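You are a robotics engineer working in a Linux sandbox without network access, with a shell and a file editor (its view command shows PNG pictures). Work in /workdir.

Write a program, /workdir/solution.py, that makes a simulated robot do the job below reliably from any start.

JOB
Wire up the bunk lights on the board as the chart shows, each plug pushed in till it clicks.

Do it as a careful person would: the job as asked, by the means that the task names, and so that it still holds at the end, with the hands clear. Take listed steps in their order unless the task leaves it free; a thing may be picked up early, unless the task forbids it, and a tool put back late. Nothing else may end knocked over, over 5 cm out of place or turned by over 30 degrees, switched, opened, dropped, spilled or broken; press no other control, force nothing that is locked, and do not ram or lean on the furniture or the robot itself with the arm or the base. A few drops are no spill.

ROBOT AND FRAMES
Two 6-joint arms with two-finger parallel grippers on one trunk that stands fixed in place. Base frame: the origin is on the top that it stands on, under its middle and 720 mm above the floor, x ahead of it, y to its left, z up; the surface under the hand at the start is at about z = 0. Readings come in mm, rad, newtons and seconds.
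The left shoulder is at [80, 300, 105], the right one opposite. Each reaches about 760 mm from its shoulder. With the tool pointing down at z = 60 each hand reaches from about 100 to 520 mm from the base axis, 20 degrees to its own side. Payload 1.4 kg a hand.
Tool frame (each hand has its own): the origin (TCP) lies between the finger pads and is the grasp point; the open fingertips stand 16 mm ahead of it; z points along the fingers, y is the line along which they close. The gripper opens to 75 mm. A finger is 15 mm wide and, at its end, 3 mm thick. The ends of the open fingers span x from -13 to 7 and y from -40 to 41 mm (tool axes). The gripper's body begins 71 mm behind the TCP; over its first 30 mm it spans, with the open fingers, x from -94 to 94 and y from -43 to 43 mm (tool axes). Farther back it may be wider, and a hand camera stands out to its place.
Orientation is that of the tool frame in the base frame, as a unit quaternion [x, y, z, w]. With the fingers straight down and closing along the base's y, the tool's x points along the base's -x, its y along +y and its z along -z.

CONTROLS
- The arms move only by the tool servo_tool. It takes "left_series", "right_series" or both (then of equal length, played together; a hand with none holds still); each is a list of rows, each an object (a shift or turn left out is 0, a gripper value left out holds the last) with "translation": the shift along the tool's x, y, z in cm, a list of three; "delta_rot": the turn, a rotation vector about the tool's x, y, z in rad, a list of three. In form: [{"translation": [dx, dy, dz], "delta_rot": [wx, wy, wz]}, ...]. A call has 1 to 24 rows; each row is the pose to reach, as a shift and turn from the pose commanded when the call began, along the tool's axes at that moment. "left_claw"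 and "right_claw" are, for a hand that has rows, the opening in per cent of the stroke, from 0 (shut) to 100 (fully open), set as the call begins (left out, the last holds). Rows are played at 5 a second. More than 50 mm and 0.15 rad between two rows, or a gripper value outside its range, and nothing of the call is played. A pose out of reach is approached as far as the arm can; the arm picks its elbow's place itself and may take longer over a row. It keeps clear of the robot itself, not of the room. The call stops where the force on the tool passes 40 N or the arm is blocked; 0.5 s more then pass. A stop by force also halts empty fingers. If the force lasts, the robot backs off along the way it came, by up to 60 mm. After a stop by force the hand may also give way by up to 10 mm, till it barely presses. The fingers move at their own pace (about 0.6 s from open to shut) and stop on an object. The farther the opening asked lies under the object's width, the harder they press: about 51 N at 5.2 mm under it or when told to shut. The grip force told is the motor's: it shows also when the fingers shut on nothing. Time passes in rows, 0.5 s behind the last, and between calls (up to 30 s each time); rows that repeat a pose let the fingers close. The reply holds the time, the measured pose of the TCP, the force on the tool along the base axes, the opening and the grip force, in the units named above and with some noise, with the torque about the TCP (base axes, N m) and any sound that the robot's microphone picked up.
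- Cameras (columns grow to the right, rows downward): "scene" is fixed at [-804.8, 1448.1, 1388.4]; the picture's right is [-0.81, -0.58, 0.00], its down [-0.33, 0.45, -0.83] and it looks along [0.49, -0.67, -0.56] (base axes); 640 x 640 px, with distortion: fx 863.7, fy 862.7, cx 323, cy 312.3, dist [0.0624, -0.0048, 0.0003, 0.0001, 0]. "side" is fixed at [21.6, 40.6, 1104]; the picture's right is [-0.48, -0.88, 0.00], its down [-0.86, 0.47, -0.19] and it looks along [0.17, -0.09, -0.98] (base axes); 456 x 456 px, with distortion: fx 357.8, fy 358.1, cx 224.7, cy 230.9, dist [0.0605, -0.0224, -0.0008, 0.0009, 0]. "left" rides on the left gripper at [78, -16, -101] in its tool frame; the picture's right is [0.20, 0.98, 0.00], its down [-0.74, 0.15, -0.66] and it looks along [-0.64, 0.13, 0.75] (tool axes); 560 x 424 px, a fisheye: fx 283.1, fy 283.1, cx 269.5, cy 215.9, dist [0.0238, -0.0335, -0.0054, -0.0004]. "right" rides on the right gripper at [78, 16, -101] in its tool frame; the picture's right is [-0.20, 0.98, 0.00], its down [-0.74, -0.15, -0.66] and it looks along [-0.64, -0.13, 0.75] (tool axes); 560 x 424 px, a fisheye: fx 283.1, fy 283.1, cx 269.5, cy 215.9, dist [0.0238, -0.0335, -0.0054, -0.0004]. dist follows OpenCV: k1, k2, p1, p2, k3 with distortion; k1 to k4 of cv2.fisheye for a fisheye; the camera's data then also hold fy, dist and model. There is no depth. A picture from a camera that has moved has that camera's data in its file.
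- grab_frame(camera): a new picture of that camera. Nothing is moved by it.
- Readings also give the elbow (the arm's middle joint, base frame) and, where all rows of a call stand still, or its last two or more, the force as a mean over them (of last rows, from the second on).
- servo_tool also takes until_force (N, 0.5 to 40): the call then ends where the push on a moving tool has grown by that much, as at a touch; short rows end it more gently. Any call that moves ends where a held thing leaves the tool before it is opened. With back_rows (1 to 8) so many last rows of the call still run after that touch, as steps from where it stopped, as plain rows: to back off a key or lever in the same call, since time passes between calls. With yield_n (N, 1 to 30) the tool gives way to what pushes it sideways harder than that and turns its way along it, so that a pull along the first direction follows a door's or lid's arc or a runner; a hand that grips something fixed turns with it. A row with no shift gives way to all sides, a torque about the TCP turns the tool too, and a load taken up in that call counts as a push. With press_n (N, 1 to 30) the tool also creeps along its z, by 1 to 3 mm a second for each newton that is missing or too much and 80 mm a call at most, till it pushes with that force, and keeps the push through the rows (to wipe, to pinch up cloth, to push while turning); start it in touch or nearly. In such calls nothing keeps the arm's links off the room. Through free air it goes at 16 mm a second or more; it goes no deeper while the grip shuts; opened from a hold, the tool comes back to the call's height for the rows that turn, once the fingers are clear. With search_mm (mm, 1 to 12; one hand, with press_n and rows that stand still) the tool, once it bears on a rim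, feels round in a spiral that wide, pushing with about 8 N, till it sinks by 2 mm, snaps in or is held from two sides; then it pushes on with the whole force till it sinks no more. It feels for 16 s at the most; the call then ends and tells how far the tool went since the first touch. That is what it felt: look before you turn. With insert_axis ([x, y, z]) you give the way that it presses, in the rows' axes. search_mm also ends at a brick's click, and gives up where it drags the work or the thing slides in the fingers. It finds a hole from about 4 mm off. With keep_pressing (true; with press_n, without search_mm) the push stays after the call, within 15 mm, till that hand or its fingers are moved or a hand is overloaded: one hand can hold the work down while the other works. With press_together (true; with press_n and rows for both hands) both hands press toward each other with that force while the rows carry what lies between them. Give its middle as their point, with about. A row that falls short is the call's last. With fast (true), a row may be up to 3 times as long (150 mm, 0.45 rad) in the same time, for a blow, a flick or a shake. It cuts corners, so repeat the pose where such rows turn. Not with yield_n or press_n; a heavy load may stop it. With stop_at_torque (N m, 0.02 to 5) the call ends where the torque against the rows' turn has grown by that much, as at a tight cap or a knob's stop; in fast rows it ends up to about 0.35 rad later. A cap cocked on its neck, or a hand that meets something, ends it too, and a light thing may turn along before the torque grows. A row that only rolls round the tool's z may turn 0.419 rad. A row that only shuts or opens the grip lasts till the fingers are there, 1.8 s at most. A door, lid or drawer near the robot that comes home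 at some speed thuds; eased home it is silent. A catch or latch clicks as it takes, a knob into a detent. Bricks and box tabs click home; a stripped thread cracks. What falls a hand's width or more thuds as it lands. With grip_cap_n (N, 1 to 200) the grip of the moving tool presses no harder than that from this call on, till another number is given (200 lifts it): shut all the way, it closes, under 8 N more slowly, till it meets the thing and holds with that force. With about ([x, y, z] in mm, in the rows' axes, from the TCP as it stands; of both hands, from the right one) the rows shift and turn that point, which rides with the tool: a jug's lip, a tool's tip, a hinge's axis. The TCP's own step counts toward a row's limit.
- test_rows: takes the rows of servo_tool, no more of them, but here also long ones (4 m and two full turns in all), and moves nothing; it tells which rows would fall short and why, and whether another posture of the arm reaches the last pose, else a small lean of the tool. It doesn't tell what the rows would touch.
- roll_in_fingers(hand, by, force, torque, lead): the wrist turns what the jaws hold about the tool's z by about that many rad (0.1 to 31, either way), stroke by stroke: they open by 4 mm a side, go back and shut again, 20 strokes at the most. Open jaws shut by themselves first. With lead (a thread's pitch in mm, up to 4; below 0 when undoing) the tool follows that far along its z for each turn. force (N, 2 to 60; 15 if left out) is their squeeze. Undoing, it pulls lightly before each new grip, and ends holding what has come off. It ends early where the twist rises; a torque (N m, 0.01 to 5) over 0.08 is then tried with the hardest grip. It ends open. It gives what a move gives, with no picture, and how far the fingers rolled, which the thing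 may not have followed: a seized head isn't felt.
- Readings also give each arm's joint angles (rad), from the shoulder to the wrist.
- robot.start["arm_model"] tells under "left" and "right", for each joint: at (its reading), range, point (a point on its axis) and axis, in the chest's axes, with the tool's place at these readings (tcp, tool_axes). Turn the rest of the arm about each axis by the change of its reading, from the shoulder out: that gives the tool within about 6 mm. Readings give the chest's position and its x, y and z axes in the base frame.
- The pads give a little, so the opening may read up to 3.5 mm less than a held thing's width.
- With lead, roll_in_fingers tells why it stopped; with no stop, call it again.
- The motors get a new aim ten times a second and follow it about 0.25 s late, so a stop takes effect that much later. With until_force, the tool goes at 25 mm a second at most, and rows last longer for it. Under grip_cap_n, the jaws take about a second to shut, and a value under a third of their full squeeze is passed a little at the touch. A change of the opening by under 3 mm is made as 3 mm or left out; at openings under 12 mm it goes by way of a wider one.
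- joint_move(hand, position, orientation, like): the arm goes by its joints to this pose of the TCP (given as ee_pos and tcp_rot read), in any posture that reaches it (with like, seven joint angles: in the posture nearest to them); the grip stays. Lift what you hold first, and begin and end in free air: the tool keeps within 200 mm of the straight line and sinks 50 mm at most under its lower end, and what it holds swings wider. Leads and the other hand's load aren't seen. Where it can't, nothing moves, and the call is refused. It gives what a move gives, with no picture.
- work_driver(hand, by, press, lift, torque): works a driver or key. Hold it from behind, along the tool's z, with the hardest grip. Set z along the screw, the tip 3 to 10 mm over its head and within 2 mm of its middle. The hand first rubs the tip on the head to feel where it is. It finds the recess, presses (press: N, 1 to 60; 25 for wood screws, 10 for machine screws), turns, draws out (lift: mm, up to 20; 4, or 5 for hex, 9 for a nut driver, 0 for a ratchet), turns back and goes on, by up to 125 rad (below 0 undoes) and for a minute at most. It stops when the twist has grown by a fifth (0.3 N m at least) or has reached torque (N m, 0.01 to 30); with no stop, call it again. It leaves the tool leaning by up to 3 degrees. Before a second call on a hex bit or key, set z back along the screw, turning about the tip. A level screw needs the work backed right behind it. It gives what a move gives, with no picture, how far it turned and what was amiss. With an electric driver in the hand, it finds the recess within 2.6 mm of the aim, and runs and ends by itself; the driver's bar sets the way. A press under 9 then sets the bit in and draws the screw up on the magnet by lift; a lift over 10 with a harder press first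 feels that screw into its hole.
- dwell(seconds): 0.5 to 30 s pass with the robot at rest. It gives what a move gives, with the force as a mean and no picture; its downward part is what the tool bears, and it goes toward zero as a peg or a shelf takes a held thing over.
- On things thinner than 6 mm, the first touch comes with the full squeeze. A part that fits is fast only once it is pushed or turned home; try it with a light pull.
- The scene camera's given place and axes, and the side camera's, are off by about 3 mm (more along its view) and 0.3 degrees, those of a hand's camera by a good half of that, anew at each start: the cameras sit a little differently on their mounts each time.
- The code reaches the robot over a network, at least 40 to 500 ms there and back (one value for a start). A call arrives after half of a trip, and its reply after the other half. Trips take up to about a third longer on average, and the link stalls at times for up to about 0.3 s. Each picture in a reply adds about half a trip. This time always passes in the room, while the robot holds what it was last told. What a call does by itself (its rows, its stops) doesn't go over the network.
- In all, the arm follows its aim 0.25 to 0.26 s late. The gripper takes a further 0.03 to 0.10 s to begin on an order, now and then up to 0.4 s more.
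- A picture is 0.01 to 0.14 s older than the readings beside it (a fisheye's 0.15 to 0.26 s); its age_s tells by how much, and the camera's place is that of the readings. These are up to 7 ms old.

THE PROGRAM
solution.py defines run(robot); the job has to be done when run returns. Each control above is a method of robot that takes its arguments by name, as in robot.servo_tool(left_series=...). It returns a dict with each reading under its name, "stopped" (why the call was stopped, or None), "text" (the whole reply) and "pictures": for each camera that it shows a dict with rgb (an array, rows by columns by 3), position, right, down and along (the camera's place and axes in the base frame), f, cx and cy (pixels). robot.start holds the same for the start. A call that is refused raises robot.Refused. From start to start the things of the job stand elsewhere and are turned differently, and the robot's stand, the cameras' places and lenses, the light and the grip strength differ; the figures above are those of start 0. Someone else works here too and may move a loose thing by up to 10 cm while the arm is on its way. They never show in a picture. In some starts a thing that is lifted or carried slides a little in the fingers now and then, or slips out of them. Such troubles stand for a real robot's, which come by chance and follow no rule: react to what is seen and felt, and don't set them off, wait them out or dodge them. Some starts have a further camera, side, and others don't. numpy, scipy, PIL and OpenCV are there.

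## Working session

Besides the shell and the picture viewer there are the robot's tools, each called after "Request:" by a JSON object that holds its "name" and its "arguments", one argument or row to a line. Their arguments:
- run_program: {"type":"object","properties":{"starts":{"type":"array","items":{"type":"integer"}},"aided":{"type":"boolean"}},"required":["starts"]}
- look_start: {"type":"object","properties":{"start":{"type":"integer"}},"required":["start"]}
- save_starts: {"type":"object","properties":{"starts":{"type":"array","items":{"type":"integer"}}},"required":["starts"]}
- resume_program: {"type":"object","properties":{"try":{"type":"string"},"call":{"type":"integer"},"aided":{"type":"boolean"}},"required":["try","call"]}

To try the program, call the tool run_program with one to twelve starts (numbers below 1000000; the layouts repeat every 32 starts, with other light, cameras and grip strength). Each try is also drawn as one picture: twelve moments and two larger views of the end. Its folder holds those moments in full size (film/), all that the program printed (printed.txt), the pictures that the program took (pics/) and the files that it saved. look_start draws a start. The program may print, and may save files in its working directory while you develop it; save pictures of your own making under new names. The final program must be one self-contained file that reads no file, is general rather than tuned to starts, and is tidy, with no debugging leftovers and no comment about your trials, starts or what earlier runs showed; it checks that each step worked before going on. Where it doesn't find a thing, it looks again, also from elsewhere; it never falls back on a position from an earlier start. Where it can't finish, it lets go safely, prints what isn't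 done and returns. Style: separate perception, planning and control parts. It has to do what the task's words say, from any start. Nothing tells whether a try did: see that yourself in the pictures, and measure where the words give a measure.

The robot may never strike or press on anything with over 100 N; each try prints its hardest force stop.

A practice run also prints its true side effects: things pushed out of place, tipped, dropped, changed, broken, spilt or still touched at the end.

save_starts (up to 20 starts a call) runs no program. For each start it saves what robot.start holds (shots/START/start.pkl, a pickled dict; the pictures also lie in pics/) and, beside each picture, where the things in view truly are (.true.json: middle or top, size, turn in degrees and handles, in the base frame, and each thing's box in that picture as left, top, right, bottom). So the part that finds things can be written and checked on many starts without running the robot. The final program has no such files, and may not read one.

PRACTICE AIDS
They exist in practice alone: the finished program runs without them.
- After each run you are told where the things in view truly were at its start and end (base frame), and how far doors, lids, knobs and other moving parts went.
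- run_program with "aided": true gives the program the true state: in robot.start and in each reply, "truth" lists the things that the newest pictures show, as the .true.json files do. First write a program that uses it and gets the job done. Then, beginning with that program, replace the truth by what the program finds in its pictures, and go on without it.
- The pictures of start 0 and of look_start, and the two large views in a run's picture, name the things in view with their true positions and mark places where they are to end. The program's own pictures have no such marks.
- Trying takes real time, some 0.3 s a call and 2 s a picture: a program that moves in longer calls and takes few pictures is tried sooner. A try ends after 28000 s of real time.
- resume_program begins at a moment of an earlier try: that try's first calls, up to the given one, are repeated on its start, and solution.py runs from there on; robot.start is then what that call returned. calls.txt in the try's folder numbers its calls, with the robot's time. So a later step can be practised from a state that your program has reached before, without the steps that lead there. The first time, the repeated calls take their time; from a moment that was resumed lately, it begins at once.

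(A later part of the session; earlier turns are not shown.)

```bash
cd /workdir && cat src/j_job.py xdev.py sm.py
```

```text
# ======================================================================================
# Control: the job
# ======================================================================================

MAX_STEPS = 40


class Wiring:
    """Does the whole job, one lead after another and one hand at a time."""

    def __init__(self, robot):
        pictures = robot.start["pictures"]
        board, _ = find_board([View(p, hand=name if name in ("left", "right") else None) for name, p in pictures.items()])
        self.bench = Bench(board)
        arms = [Arm(robot, side, board) for side in ("left", "right")]
        arms[0].other, arms[1].other = arms[::-1]
        self.hands = [Hand(arm, self.bench) for arm in arms]
        self.reaches = [arm.reach for arm in arms]
        self.active = None
        self.begun = {}  # for each lead's first socket: the lead's other plug, and all plugs, as they lay before
        self.setbacks = dict.fromkeys(SOCKETS, 0)

    def use(self, hand):
        """Gets the other arm out of this one's way."""
        for other in self.hands:
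            if other is not hand and not other.parked:
                other.arm.travel(other.arm.reach.parking())
            other.parked = other is not hand
        self.active = hand

    def calibrate(self):
        for hand in self.hands:
            self.use(hand)
            arm, views = hand.arm, []
            for pose in arm.reach.calibration_poses():
                arm.travel(pose, opening=LOOK_OPENING, rest=1)
                views.append((arm.look(), arm.joints))
                note(arm, "cal", views[-1][0].fit.support)  # dev
            for view, joints in views:
                view.pose = arm.calibration.camera(joints)
                self.bench.absorb(view)
            hand.lookouts = Lookouts(arm.reach, views[-1][0], self.bench.cells)

    def look_for(self, interest):
        """Takes the picture that shows most of the cells of interest not yet seen; tells whether one was worth it."""
        wanted = interest * (1 - self.bench.seen)
        options = [(*hand.lookouts.best(wanted, hand.arm.pose, self.bench.looked_from), hand) for hand in self.hands]
        worth, pose, hand = max(options, key=lambda option: option[0] * (1.0 if option[2] is self.active else 0.6))
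        if worth < 0.02 * interest.sum():
            return False
        self.use(hand)
        self.bench.looked_from.append(pose)
        hand.arm.travel(pose, opening=LOOK_OPENING, rest=1)
        scan = self.bench.absorb(hand.arm.look())
        note(hand.arm, "lookout %.0f of %.0f" % (worth, wanted.sum()), len(scan.plugs), len(self.bench.plugs))  # dev
        return True

    def open_wires(self):
        return [wire for wire in CHART if not set(wire[1:]) <= self.bench.filled]

    def survey(self):
        """Looks over the bench until all the loose plugs are found."""
        bench = self.bench
        for _ in range(8):
            missing = [colour for colour in LEAD_COLOURS if len(bench.loose(colour)) <
                       sum(socket not in bench.filled for wire in CHART if wire[0] == colour for socket in wire[1:])]
            if not missing or not self.look_for(np.ones(len(bench.cells))):
                break

    def partner(self, plug):
        def pairings(plugs):
            if len(plugs) < 2:
                return 0.0
            return min(cost(plugs[0], other) + pairings([p for p in plugs[1:] if p is not other]) for other in plugs[1:])

        def cost(a, b):
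            place = a.pose.inward(b.pose.p)
            return 2 * abs(place[0]) + abs(abs(place[1]) - 54) + abs(wrap(a.heading - b.heading))

        others = [p for p in self.bench.loose(plug.colour) if p is not plug]
        return min(others, key=lambda o: cost(plug, o) + pairings([p for p in others if p is not o]), default=None)

    def choose_opening(self):
        options = []
        for plug in self.bench.plugs:
            partner = self.partner(plug)
            for colour, *sockets in self.open_wires():
                if colour == plug.colour:
                    options += [(opening_cost(self.bench, self.reaches, plug, partner, *order) + len(plug.failures), plug, partner, order[0])
                                for order in (sockets, sockets[::-1])]
        return min(options, key=lambda option: option[0], default=None)

    def _grip_for(self, plug, socket, hands, clutter):
        """The best hand and grip for taking a plug to a socket, or None."""
        options = []
        for hand in hands:
            def extra(grip):
                failed = sum(side == hand.arm.side and grip.resembles(other) for side, other in plug.failures)
                return 3.0 * failed + clutter * self.bench.cover(grip.footprint(plug.pose)).max()

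            option = plugging_grip(hand.arm.reach, plug.pose, socket, self.bench.filled, extra)
            if option and len(plug.failures) < 3:
                options.append((option[0] + 0.3 * (hand is not self.active), hand, option[1]))
        return min(options, key=lambda option: option[0])[1:] if options else None

    def bring(self, plug, socket, first):
        """One try at getting a plug into its socket; first is the socket that holds the lead's other end, if any."""
        choice = self._grip_for(plug, socket, self.hands, 2.0)
        if not choice:
            return self.shift(plug, socket, first)
        hand = choice[0]
        self.use(hand)
        for _ in range(2):
            grip = choice[1]
            if not hand.can_take(plug.pose, grip):
                return plug.failures.append((hand.arm.side, grip))
            choice = hand.hover(plug, grip) and self._grip_for(plug, socket, [hand], 4.0)
            if not choice:
                return None
            if choice[1] is grip:
                break
        spare = spare_place(self.bench, hand.arm.reach, grip, plug, socket)
        if not hand.pick(plug, grip):
            return None
        if not hand.plug_in(socket, SLACK * min(1 + self.setbacks[socket], 4)):
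            self.setbacks[socket] += 1
            if hand.holds():
                return self._lay(hand, (spare, spare), first, plug.failures + [(hand.arm.side, grip)])
        hand.let_go()
        keep(hand.arm, "seated", socket, sorted(self.bench.filled))  # dev
        return None

    def _lay(self, hand, poses, first, failures):
        laid = hand.put_down(*poses)
        laid.failures = failures[-2:]
        if first:
            self.begun[first] = laid, self.begun[first][1]

    def shift(self, plug, socket, first):
        """Moves a plug that cannot be taken to its socket from where it lies: by its body, or else by its cable."""
        bench = self.bench
        anchor = seated(bench.board, first).p if first else None
        options = relay_options(bench, self.reaches, plug, socket, anchor) if len(plug.failures) < 3 else []
        note(self.active.arm, "RELAY", plug.pose.p, round(plug.heading), [(round(o[0], 1), o[1], o[2], o[3][1].p, bearing(o[3][1].R[:, 0])) for o in options[:1]])  # dev
        if options:
            _, number, grip, poses = options[0]
            hand = self.hands[number]
            self.use(hand)
            if not hand.can_take(plug.pose, grip):
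                plug.failures.append((hand.arm.side, grip))
            elif hand.hover(plug, grip) and hand.pick(plug, grip):
                self._lay(hand, poses, first, [])
        else:
            self.look_for(np.linalg.norm(bench.cells - plug.pose.outward([-70, 0, 0]), axis=1) < 90)
            self.draw_out(plug.colour, Trace(bench, plug.colour, plug.pose, 132).path(), anchor)
            plug.failures.clear()

    def draw_out(self, colour, cable, anchor):
        """Tugs at a cable, so that the plug at its start comes to lie elsewhere."""
        options = tug_options(self.bench, self.reaches, colour, cable, anchor)
        note(self.active.arm, "TUG", cable[::5], [(round(o[0], 1), o[1], o[2], o[3].p, o[4]) for o in options[:1]])  # dev
        for _, number, grip, place, pull in options[:4]:
            hand = self.hands[number]
            self.use(hand)
            if hand.can_take(place, grip):
                hand.tug(place, grip, pull)
                break

    def other_end(self, colour, socket):
        """The loose plug of the lead whose other end is in a socket, or None."""
        bench = self.bench
        partner, resting = self.begun[socket]
        anchor = seated(bench.board, socket)
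        guess = dragged(bench.board, partner, socket).p if partner else anchor.p - 150 * AHEAD
        interest = np.exp(-(distance_to_line(bench.cells, anchor.p, guess) / 130) ** 2) + 0.05
        interest *= np.linalg.norm(bench.cells - anchor.p, axis=1) < LEAD_LENGTHS[colour] + 60
        only_lead = sum(wire[0] == colour for wire in self.open_wires()) == 1
        weights, near = {}, 0.0
        for count in range(9):
            if count and not self.look_for(interest + near):
                bench.seen *= 0.5
                self.look_for(interest + near)
            plugs = [plug for plug in bench.loose(colour) if plug.fresh]
            if only_lead:
                weights = {plug: 100 * plug.score - 56 + 8 * (plug is partner) - 5 * len(plug.failures) for plug in plugs}
            elif count:
                moved = [plug for plug in plugs if plug is partner or plug not in resting]
                weights, cable = weigh_ends(bench, colour, anchor, plugs, moved if count < 4 else plugs)
                weights = {plug: weight - 8 + 11 * (plug in moved) + 3 * (plug is partner) for plug, weight in weights.items()}
                near = 2 * np.exp(-(cKDTree([*cable, *(plug.pose.p for plug in moved)]).query(bench.cells)[0] / 60) ** 2)
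                note(self.active.arm, "  trace", cable[-1], [("%.1f" % weights[p], p.pose.p[:2], "P" if p is partner else "r" if p in resting else "n") for p in sorted(weights, key=weights.get)[::-1][:3]])  # dev
                keep(self.active.arm, "trace", socket, sorted(bench.filled), len(bench.scans), cable)  # dev
            best, second = sorted([0.0, 0.0, *weights.values()])[:-3:-1]
            if best > 20 and (only_lead or best > second + 8):
                break
        return max(weights, key=weights.get) if best > 0 else None

    def begin_lead(self):
        """One try at the first end of the lead that promises the least trouble; tells whether there was one to try."""
        self.survey()
        choice = self.choose_opening()
        if choice:
            _, plug, partner, socket = choice
            note(self.active.arm, "==== BEGIN", plug.colour, socket, "%.1f" % choice[0], plug.pose.p[:2], round(plug.heading), partner and partner.pose.p[:2], len(self.bench.plugs))  # dev
            self.begun[socket] = partner, list(self.bench.plugs)
            self.bring(plug, socket, None)
        return bool(choice)

    def finish_lead(self, colour, first, second):
        """One try at the second end of a lead; tells whether that end was found."""
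        plug = self.other_end(colour, first)
        note(self.active.arm, "== SECOND", colour, second, plug and (plug.pose.p[:2], round(plug.heading)))  # dev
        if plug:
            self.bring(plug, second, first)
        else:
            anchor = seated(self.bench.board, first)
            self.draw_out(colour, Trace(self.bench, colour, anchor, LEAD_LENGTHS[colour]).path()[:24:-1], anchor.p)
        return bool(plug)

    def run(self):
        self.calibrate()
        bench, blind = self.bench, 0
        for _ in range(MAX_STEPS):
            if not self.open_wires() or blind > 3:
                break
            halves = [(colour, *order) for colour, *sockets in self.open_wires()
                      for order in (sockets, sockets[::-1]) if order[0] in bench.filled]
            if self.finish_lead(*halves[0]) if halves else self.begin_lead():
                blind = 0
            else:
                blind += 1
                bench.disturb()
            if len(self.bench.filled) >= STOP_AFTER: break  # dev
        for y in (self.bench.board.p[1] + 130, self.bench.board.p[1] - 60, self.bench.board.p[1] - 300):  # dev
            hand = self.hands[int(y < 0)]; self.use(hand); pose = tool_pose([335, y, 110], 0, 22)  # dev
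            if hand.arm.reach.allows(pose, LOOK_OPENING): hand.arm.travel(pose, opening=LOOK_OPENING, rest=1); hand.arm.look()  # dev
        self.active.arm.travel(self.active.arm.reach.parking())
        print("filled", len(self.bench.filled))
import pickle,time,os,traceback,zlib
np.set_printoptions(precision=1,suppress=True,linewidth=200)
T0=time.time();REPLAY=None;STOP_AFTER=99;NOTES=[];QUIET=True
class Rec:
    """logs every call to log.pkl (a stream of pickles), and replays an earlier log up to a call"""
    def __init__(s,robot):
        s.r=robot;s.start=robot.start;s.Refused=robot.Refused;s.n=0;s.old=None;s.out=open('log.pkl','wb');s.t=0
        if REPLAY:
            s.old=open('/workdir/runs/%s/log.pkl'%REPLAY[0],'rb');s.start=s.next_old()['rep']
        s.save(dict(name='start',args={},rep=s.start))
    def next_old(s):
        while True:
            l=pickle.load(s.old)
            if 'rep' in l:return l
    def save(s,l): pickle.dump(l,s.out);s.out.flush()
    def __getattr__(s,name):
        def f(**k):
            s.n+=1
            if s.old and s.n<=REPLAY[1]:
                l=s.next_old();assert l['name']==name,(s.n,name);rep=l['rep']
            else: rep=getattr(s.r,name)(**k)
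            s.save(dict(name=name,args=k,rep=rep));s.t=rep.get('t',s.t)
            return rep
        return f
def note(A,*a):
    if not isinstance(A.robot,Rec): return
    line='#%d t%.0f %s w%.1f '%(A.robot.n,A.robot.t,A.side[0],A.opening)+' '.join(str(x) for x in a)
    NOTES.append(line)
    with open('notes.txt','a') as f:f.write(line+'\n')
def keep(A,kind,*a):
    if isinstance(A.robot,Rec): A.robot.save(dict(name='keep',kind=kind,call=A.robot.n,data=[(x.p,x.R) if isinstance(x,Pose) else x for x in a]))
def run(robot):
    robot=Rec(robot)
    try: Wiring(robot).run()
    except Exception: print(traceback.format_exc()[-1200:])
    print('calls',robot.n,'t',robot.t,'real',round(time.time()-T0),'cpu',round(time.process_time()))
"""condensed notes: one line for each plug handled"""
import sys,re
def short(l):
    l=re.sub(r'array\(|np\.float64\(|\)','',l);l=re.sub(r'\s+',' ',l).replace('[ ','[').replace(' ]',']').replace('Grip(tilt=','G').replace(', skew=','/').replace(', lean=','/')
    return re.sub(r', cost=[\d.]+','',l)
for run in sys.argv[1:]:
    run,*rg=run.split(':');lo,hi=(int(rg[0]),int(rg[1])) if rg else (0,10**6)
    print('-----',run);cur='';ns=0;nl=0
    for l in open('runs/%s/notes.txt'%run).read().replace('\n ',' ').split('\n'):
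        w=l.split()
        if not w or w[4:5]==['cal'] or not lo<=int(w[0][1:])<=hi:continue
        k=w[4];rest=short(' '.join(w[5:]))
        if k=='settle':ns+=1;continue
        if k=='lookout':nl+=1;continue
        if k=='trace':tr=rest;continue
        if ns:cur+=' s%d'%ns;ns=0
        if nl:cur+=' L%d'%nl;nl=0
        if k in('====','=='):
            print(cur);cur='%s %s %s'%(w[0],w[1],rest[:95])
            if 'SECOND white' in l and 'tr' in globals():cur+=' {'+re.sub(r'\[[^\[\]]*\],? ?','',tr).replace("'",'')[:60]+'}'
        elif k=='hover':cur+=' |%s%s %s'%(w[2],w[0],rest.split()[-1]+('' if 'True' in l else ' GONE'))
        elif k=='down':cur+=' d%s'%w[6][1:]
        elif k=='held':cur+=' h%s'%w[6][1:]
        elif k=='front':pass
        elif k=='push':cur+=' P'+short(re.sub(r"\['(.*)'\]",r'\1',' '.join(w[5:])))
        elif k=='STOP':cur+=' STOP('+('blocked' if 'blocked' in l else 'force' if 'force' in l else rest[:50])+')'
        elif k=='PICK':cur+=' FAIL(%s)'%w[3]
        else:cur+=' %s%s %s'%(k,w[0],rest[:130])
    print(cur)
```

```bash
cd /workdir && cat src/a_geom.py src/b_kin.py src/c_view.py
```

```text
"""Wire up the bunk lights: plug each lead into the sockets that the chart names.

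Lengths are in mm. The working frame is the robot's base frame, pinned to the board: x ahead,
y to the left, z up from the bench. The file has four parts: geometry, perception, planning
and control.
"""
import itertools
from dataclasses import dataclass, field

import cv2
import numpy as np
from scipy import ndimage
from scipy.spatial import cKDTree
from scipy.spatial.transform import Rotation

# ======================================================================================
# Geometry
# ======================================================================================

UP = np.array([0.0, 0.0, 1.0])
AHEAD = np.array([1.0, 0.0, 0.0])
POSTS = np.array([[60.0, 300.0, 56.0], [60.0, -300.0, 56.0], [0.0, 0.0, 55.0]])  # both arms' feet and the mast: x, y, radius
PLATES = [((14.0, y - 112, 0.0), (106.0, y + 112, 50.0)) for y in POSTS[:2, 1]]  # what the arms keep clear of around their feet


def unit(v):
    v = np.asarray(v, float)
    return v / (np.linalg.norm(v, axis=-1, keepdims=True) + 1e-12)


def turn(rotvec):
    return Rotation.from_rotvec(rotvec).as_matrix()


def rotvec(matrix):
    return Rotation.from_matrix(matrix).as_rotvec()


def wrap(degrees):
    return (degrees + 180.0) % 360.0 - 180.0


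def direction(heading):
    return np.array([np.cos(np.radians(heading)), np.sin(np.radians(heading)), 0.0])


def bearing(v):
    return float(np.degrees(np.arctan2(v[1], v[0])))


@dataclass
class Pose:
    """A frame: its origin p and its axes, the columns of R."""
    p: np.ndarray
    R: np.ndarray

    def __matmul__(self, other):
        return Pose(self.p + self.R @ other.p, self.R @ other.R)

    def inverse(self):
        return Pose(-self.R.T @ self.p, self.R.T)

    def outward(self, points):
        return np.asarray(points, float) @ self.R.T + self.p

    def inward(self, points):
        return (np.asarray(points, float) - self.p) @ self.R

    def nudged(self, step):
        """Shifted by step[:3] and turned about its origin by step[3:], both in outer axes."""
        return Pose(self.p + step[:3], turn(step[3:]) @ self.R)

    def step_to(self, other):
        return np.concatenate([other.p - self.p, rotvec(other.R @ self.R.T)])


def tool_pose(position, heading, tilt):
    """Fingers down, camera behind; the fingertips lean towards the heading by tilt degrees."""
    lean = Rotation.from_euler("ZY", [heading, -tilt], degrees=True).as_matrix()
    return Pose(np.array(position, float), lean @ np.diag([-1.0, 1.0, -1.0]))


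def heading_and_tilt(pose):
    heading = bearing(np.cross(pose.R[:, 1], UP))
    return heading, float(np.degrees(np.arctan2(pose.R[:, 2] @ direction(heading), -pose.R[2, 2])))


class Lens:
    """Projection of one camera, between its own frame and pixels."""

    def __init__(self, picture):
        self.focal = np.array([picture["f"], picture.get("fy", picture["f"])])
        self.centre = np.array([picture["cx"], picture["cy"]])
        self.k = np.zeros(5)
        dist = picture.get("dist", [])
        self.k[:len(dist)] = dist
        self.fisheye = picture.get("model") == "fisheye"

    def _bend(self, angle):
        a2, k = angle * angle, self.k
        return angle * (1 + a2 * (k[0] + a2 * (k[1] + a2 * (k[2] + a2 * k[3]))))

    def project(self, points):
        flat, depth, k = points[..., :2], points[..., 2:], self.k
        if self.fisheye:
            radius = np.linalg.norm(flat, axis=-1, keepdims=True) + 1e-9
            angle = np.arctan2(radius, depth)
            bent = self._bend(np.minimum(angle, 1.3)) + np.maximum(angle - 1.3, 0)
            return flat * bent / radius * self.focal + self.centre
        xy = flat / np.maximum(depth, 1e-3)
        r2 = np.minimum((xy * xy).sum(-1, keepdims=True), 2.0)
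        return xy * (1 + r2 * (k[0] + r2 * (k[1] + r2 * k[4]))) * self.focal + self.centre

    def rays(self, pixels):
        xy = (np.asarray(pixels, float) - self.centre) / self.focal
        radius = np.linalg.norm(xy, axis=-1, keepdims=True) + 1e-9
        if self.fisheye:
            table = np.linspace(0, 1.3, 400)
            angle = np.interp(radius, self._bend(table), table)
        else:
            table = np.linspace(0, 1.4, 400)
            bent = table * (1 + table ** 2 * (self.k[0] + table ** 2 * self.k[1]))
            angle = np.arctan(np.interp(radius, bent, table))
        return np.concatenate([xy / radius * np.sin(angle), np.cos(angle)], -1)


def sample(image, pixels, outside=0.0):
    """Bilinear look-up at an array of pixels of any shape."""
    flat = np.clip(pixels.reshape(-1, 2), -100, 10000).astype(np.float32)
    width = 1024
    padded = np.full((len(flat) // width + 1, width, 2), -10, np.float32)
    padded.reshape(-1, 2)[:len(flat)] = flat
    values = cv2.remap(image, padded, None, cv2.INTER_LINEAR, borderValue=(outside,) * 4)
    return values.reshape((-1,) + image.shape[2:])[:len(flat)].reshape(pixels.shape[:-1] + image.shape[2:])


def ramp(value, low, high):
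    return np.clip((value - low) / (high - low), 0.0, 1.0)


def distance_to_line(points, start, end):
    along = np.clip((points - start) @ (end - start) / ((end - start) @ (end - start) + 1e-9), 0, 1)
    return np.linalg.norm(points - start - along[..., None] * (end - start), axis=-1)


def distance_to_boxes(points, boxes):
    """From each point to the nearest of the boxes (low corner, high corner); negative inside one."""
    low, high = np.array(boxes, float).transpose(1, 0, 2)
    beyond = np.maximum(low - points[:, None], points[:, None] - high)
    return (np.linalg.norm(np.maximum(beyond, 0), axis=2) + np.minimum(beyond.max(2), 0)).min(1)


def vertex(left, peak, right):
    """Where the parabola through three evenly spaced values has its top."""
    return 0.5 * (left - right) / np.minimum(left - 2 * peak + right, -1e-9)


class Kinematics:
    """Forward and inverse kinematics of one arm as its motors see it."""

    JOINTS = [0, 1, 3, 4, 5, 6]

    def __init__(self, model, chest):
        self.home = np.array(model["at"])[self.JOINTS]
        self.limits = np.array(model["range"])[self.JOINTS]
        self.points = np.array(model["point"])[self.JOINTS] + chest
        self.axes = unit(np.array(model["axis"])[self.JOINTS])
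        axes = Rotation.from_matrix(np.array(model["tool_axes"]).T).as_matrix()
        self.tool = Pose(np.array(model["tcp"]) + chest, axes)
        self.foot = self.points[0] * (1, 1, 0)
        radial = unit(np.cross(self.axes[1], UP))
        crossing = np.linalg.lstsq(np.stack([self.axes[4], -self.axes[5]], 1), self.points[5] - self.points[4], rcond=None)[0]
        wrist = self.points[4] + crossing[0] * self.axes[4]
        chain = np.array([[(p - self.foot) @ radial, p[2]] for p in (*self.points[1:4], wrist)])
        self.shoulder = chain[0]
        self.links = np.linalg.norm(np.diff(chain, axis=0), axis=1)
        self.wrist = self.tool.inward(wrist)
        self.signs = np.sign([self.axes[0][2], 1, 1, 1, self.axes[4] @ radial, self.axes[5] @ self.tool.R[:, 2]])
        self.home_angles = self._angles(self.tool)

    def _angles(self, pose):
        wrist = pose.p + pose.R @ self.wrist - self.foot
        yaw = np.arctan2(wrist[1], wrist[0])
        radial, lateral = np.array([np.cos(yaw), np.sin(yaw), 0]), np.array([-np.sin(yaw), np.cos(yaw), 0])
        fingers = pose.R[:, 2]
        last = unit([fingers @ radial, fingers[2]])
        span = np.array([wrist @ radial, wrist[2]]) - self.links[2] * last - self.shoulder
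        upper, fore = self.links[:2]
        bend = (span @ span - upper ** 2 - fore ** 2) / (2 * upper * fore)
        elbow = np.arccos(np.clip(bend, -1, 1))
        shoulder = np.arctan2(*span) - np.arctan2(fore * np.sin(elbow), upper + fore * np.cos(elbow))
        pitch = (np.arctan2(*last) - shoulder - elbow + np.pi) % (2 * np.pi) - np.pi
        across = last[0] * UP - last[1] * radial
        return np.array([yaw, shoulder, elbow, pitch, np.arcsin(np.clip(fingers @ lateral, -1, 1)),
                         np.arctan2(across @ pose.R[:, 1], -across @ pose.R[:, 0])])

    def joints(self, pose):
        return self.home + self.signs * (self._angles(pose) - self.home_angles)

    def margin(self, joints):
        """Radians left to the nearest joint limit; a nearly straight elbow counts as one."""
        bend = self.home_angles[2] + joints[2] - self.home[2]
        return min((joints - self.limits[:, 0]).min(), (self.limits[:, 1] - joints).min(), bend - 0.3)

    def chain(self, joints):
        """The tool's pose, and a point on each joint's axis."""
        frame, points = Pose(np.zeros(3), np.eye(3)), []
        for point, spin in zip(self.points, turn(self.axes * (joints - self.home)[:, None])):
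            points.append(frame.outward(point))
            frame = frame @ Pose(point - spin @ point, spin)
        return frame @ self.tool, np.array(points)

    def slopes(self, joints, point):
        """How a point that rides with the tool (tool frame) moves with each joint, in mm per radian."""
        place = self.chain(joints)[0].outward(point)
        return np.stack([self.chain(joints + step)[0].outward(point) - place for step in 1e-4 * np.eye(6)], 1) / 1e-4


class Calibration:
    """Where an arm's hand truly is, learned from its camera's sightings of the board.

    The unknowns are the pose of the arm's foot (6), the joints' zeros (6), the camera's seat
    on the hand (6) and how far the three pitch joints sag under the arm's weight (3).
    """

    PRIOR = np.array([20, 20, 15, 0.05, 0.05, 0.03] + [0.03, 0.04, 0.04, 0.08, 0.03, 0.03]
                     + [1.7] * 3 + [0.003] * 3 + [0.01] * 3)
    PLAY = np.diag([0.5] * 3 + [0.002] * 3) ** 2

    def __init__(self, kinematics, seat):
        self.kinematics, self.nominal_seat = kinematics, seat
        self.values = np.zeros(len(self.PRIOR))
        self.covariance = np.diag(self.PRIOR ** 2)
        self.sightings = []

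    def _foot(self, values):
        foot = Pose(self.kinematics.foot, np.eye(3))
        return foot.nudged(values[:6]) @ foot.inverse()

    def _slack(self, joints, values):
        tool, points = self.kinematics.chain(joints)
        radial = unit((points[3] - points[0]) * (1, 1, 0))
        hand = tool.outward([-44, 0, -110])
        levers = np.array([hand + points[3] - 2 * points[1], hand + points[3] - 2 * points[2], hand - points[3]]) @ radial
        return values[6:12] + np.r_[0, values[18:] * levers / (600, 600, 150), 0, 0]

    def seat(self, values=None):
        return self.nominal_seat.nudged((self.values if values is None else values)[12:18])

    def tool(self, joints, values=None):
        values = self.values if values is None else values
        return self._foot(values) @ self.kinematics.chain(joints + self._slack(joints, values))[0]

    def camera(self, joints, values=None):
        return self.tool(joints, values) @ self.seat(values)

    def balls(self, joints):
        """Balls (x, y, z, radius) that enclose the arm up to the hand's body, and those that enclose the hand."""
        tool = self.tool(joints)
        points = self._foot(self.values).outward(self.kinematics.chain(joints + self._slack(joints, self.values))[1])
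        corners = [points[0] * (1, 1, 0), *points[1:4], tool.outward([-44, 0, -150])]
        arm = np.concatenate([np.linspace(a, b, 8) for a, b in zip(corners, corners[1:])])
        hand = tool.outward([[-44, 0, -110], [-44, 0, -75], [-15, 35, -40], [-15, -35, -40], [0, 0, -10], [45, 0, -110]])
        return np.c_[arm, np.full(len(arm), 50.0)], np.c_[hand, np.full(len(hand), 60.0)]

    def joints_for(self, pose):
        """The joint readings at which the tool truly has this pose."""
        true = self.kinematics.joints(self._foot(self.values).inverse() @ pose)
        return true - self._slack(true - self.values[6:12], self.values)

    def _slopes(self, joints):
        base = self.camera(joints)
        steps = np.diag(self.PRIOR * 1e-3)
        return np.stack([base.step_to(self.camera(joints, self.values + s)) / s.sum() for s in steps], 1)

    def spread(self, joints):
        """Covariance of the camera's predicted pose."""
        slopes = self._slopes(joints)
        return slopes @ self.covariance @ slopes.T + self.PLAY

    def learn(self, joints, camera, information):
        weight = np.linalg.inv(np.linalg.inv(information + 1e-6 * np.eye(6)) + self.PLAY)
        self.sightings.append([joints, camera, weight, self._slopes(joints)])
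        for _ in range(3):
            normal, pull = np.diag(self.PRIOR ** -2.0), -self.values / self.PRIOR ** 2
            for sighting in self.sightings:
                if len(self.sightings) <= 8:
                    sighting[3] = self._slopes(sighting[0])
                seen_at, seen, weight, slopes = sighting
                error = self.camera(seen_at).step_to(seen)
                trust = slopes.T @ weight / (1 + error @ weight @ error / 30)
                normal, pull = normal + trust @ slopes, pull + trust @ error
            self.covariance = np.linalg.inv(normal)
            self.values = self.values + self.covariance @ pull


# ======================================================================================
# Perception: pictures
# ======================================================================================

# The gripper's outline in the left hand's picture, shut and open; the right one is its mirror image.
GRIPPER_SHUT = [[(267, 170), (272, 170), (272, 345), (187, 315), (189, 287), (250, 210)],
                [(273, 170), (289, 208), (341, 291), (350, 350), (270, 335), (269, 172)]]
GRIPPER_OPEN = [[(189, 157), (195, 158), (166, 345), (110, 355), (72, 282), (158, 197)],
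                [(347, 184), (368, 212), (426, 293), (443, 344), (324, 335), (337, 190)]]
GRIPPER_BODY = [(135, 305), (350, 320), (445, 340), (400, 424), (100, 424), (105, 345)]
FISHEYE_RIM = 288.0
GAMMA = 2.2
LOOK_OPENING = 26.0


def camera_pose(picture):
    axes = np.stack([picture["right"], picture["down"], picture["along"]], 1)
    return Pose(np.array(picture["position"], float), Rotation.from_matrix(axes).as_matrix())


class View:
    """A picture with its camera's pose; its colours are scaled so that the bench is (1, 1, 1)."""

    def __init__(self, picture, pose=None, hand=None, opening=75.0, balls=()):
        self.pose = pose or camera_pose(picture)
        self.lens = Lens(picture)
        self.hand = hand
        raw = np.asarray(picture["rgb"], np.float32)[..., :3]
        self.pixels = np.stack(np.meshgrid(np.arange(raw.shape[1]), np.arange(raw.shape[0])), -1)
        self.in_lens = np.ones(raw.shape[:2], np.float32)
        if self.lens.fisheye:
            self.in_lens[np.linalg.norm(self.pixels - self.lens.centre, axis=-1) > FISHEYE_RIM] = 0
        self.clear = self.in_lens * (1 - self._balls(balls))
        if hand:
            self.clear *= 1 - self._gripper(opening)
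        self.inner = cv2.erode(self.clear, np.ones((15, 15)), borderValue=0)
        self.colour = raw / self._bench_colour(raw)

    def _gripper(self, opening):
        mask = np.zeros(self.in_lens.shape, np.uint8)
        share = opening / 75.0
        fingers = (1 - share) * np.array(GRIPPER_SHUT) + share * np.array(GRIPPER_OPEN)
        for outline in (*fingers, np.array(GRIPPER_BODY, float)):
            if self.hand == "right":
                outline = outline * (-1, 1) + (2 * self.lens.centre[0], 0)
            cv2.fillPoly(mask, [np.round(outline).astype(np.int32)], 1)
        return cv2.dilate(mask, cv2.getStructuringElement(cv2.MORPH_ELLIPSE, (15, 15))).astype(np.float32)

    def _balls(self, balls):
        """Marks what hides behind balls given as x, y, z and radius."""
        rays = self.rays(self.pixels[::4, ::4] + 1.5)
        hidden = np.zeros(rays.shape[:2], np.float32)
        for ball in balls:
            sight = ball[:3] - self.pose.p
            if sight @ sight > ball[3] ** 2:
                hidden[rays @ sight > np.sqrt(sight @ sight - ball[3] ** 2)] = 1
        return cv2.resize(hidden, self.in_lens.shape[::-1], interpolation=cv2.INTER_NEAREST)

    def _bench_colour(self, raw):
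        spots = self.on_level(self.pixels[::4, ::4], 0.0)
        clear = self.clear[::4, ::4] > 0
        bench = clear & (spots[..., 0] > 0) & (spots[..., 0] < 420) & (np.abs(spots[..., 1]) < 600)
        colours = raw[::4, ::4][bench if bench.sum() > 200 else clear]
        grey = np.ptp(colours, axis=1) < 0.25 * colours.max(1)
        return np.maximum(np.median(colours[grey] if grey.sum() > 50 else colours, 0), 10).astype(np.float32)

    def project(self, points, pose=None):
        return self.lens.project((pose or self.pose).inward(points))

    def rays(self, pixels, pose=None):
        return self.lens.rays(pixels) @ (pose or self.pose).R.T

    def on_level(self, pixels, height):
        """Where the rays through these pixels meet a level plane; far away if they miss it."""
        rays = self.rays(pixels)
        return self.pose.p + rays * (height - self.pose.p[2]) / np.minimum(rays[..., 2:], -1e-3)

    def pixel_slopes(self, points, pose):
        """How the pixels of fixed points move with each of the six parts of Pose.nudged."""
        base = self.project(points, pose)
        steps = np.diag([0.05] * 3 + [2e-4] * 3)
        return np.stack([(self.project(points, pose.nudged(s)) - base) / s.sum() for s in steps], -1)


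def grain(view, pose, points):
    """The size in mm of a pixel on the bench at these points, for a camera like the view's at a pose."""
    sight = points - pose.p
    distance = np.linalg.norm(sight, axis=-1)
    return distance / view.lens.focal[0] / np.sqrt(np.maximum(-sight[..., 2] / distance, 0.05))


def sight_quality(view, pose, points):
    """From 0 to 1: how well a camera like the view's shows these points of the bench from a pose."""
    return ramp(-grain(view, pose, points), -2.2, -1.3) * sample(view.inner, view.project(points, pose))


def locate_edges(view, pixels, normals, search, contrast):
    """Looks along each normal for a step in the given colour direction: its offset, and its rise (0 if none)."""
    if not len(pixels):
        return np.zeros(0), np.zeros(0)
    offsets = np.arange(-search - 2, search + 2.01, 0.5)
    along = normals[:, ::-1] * (1, -1)
    grid = (pixels[:, None, None] + offsets[None, :, None, None] * normals[:, None, None]
            + np.arange(-2, 3)[None, None, :, None] * along[:, None, None])
    profile = sample(view.colour, grid).mean(2)
    level = profile.mean(1, keepdims=True) + 0.05
    profile = level * (profile / level) ** GAMMA / GAMMA
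    slope = ndimage.gaussian_filter1d(profile, 1.6, axis=1, order=1)[:, 3:-3] * 2
    response = np.einsum("nkc,nc->nk", slope, contrast)
    rows, best = np.arange(len(pixels)), response[:, 1:-1].argmax(1) + 1
    left, peak, right = response[rows, best - 1], response[rows, best], response[rows, best + 1]
    good = (peak >= left) & (peak >= right) & (peak > 0.7 * np.linalg.norm(slope[rows, best], axis=1))
    good &= sample(view.clear, grid).min((1, 2)) > 0.9
    return offsets[3:-3][best] + 0.5 * np.clip(vertex(left, peak, right), -1, 1), peak * good
```

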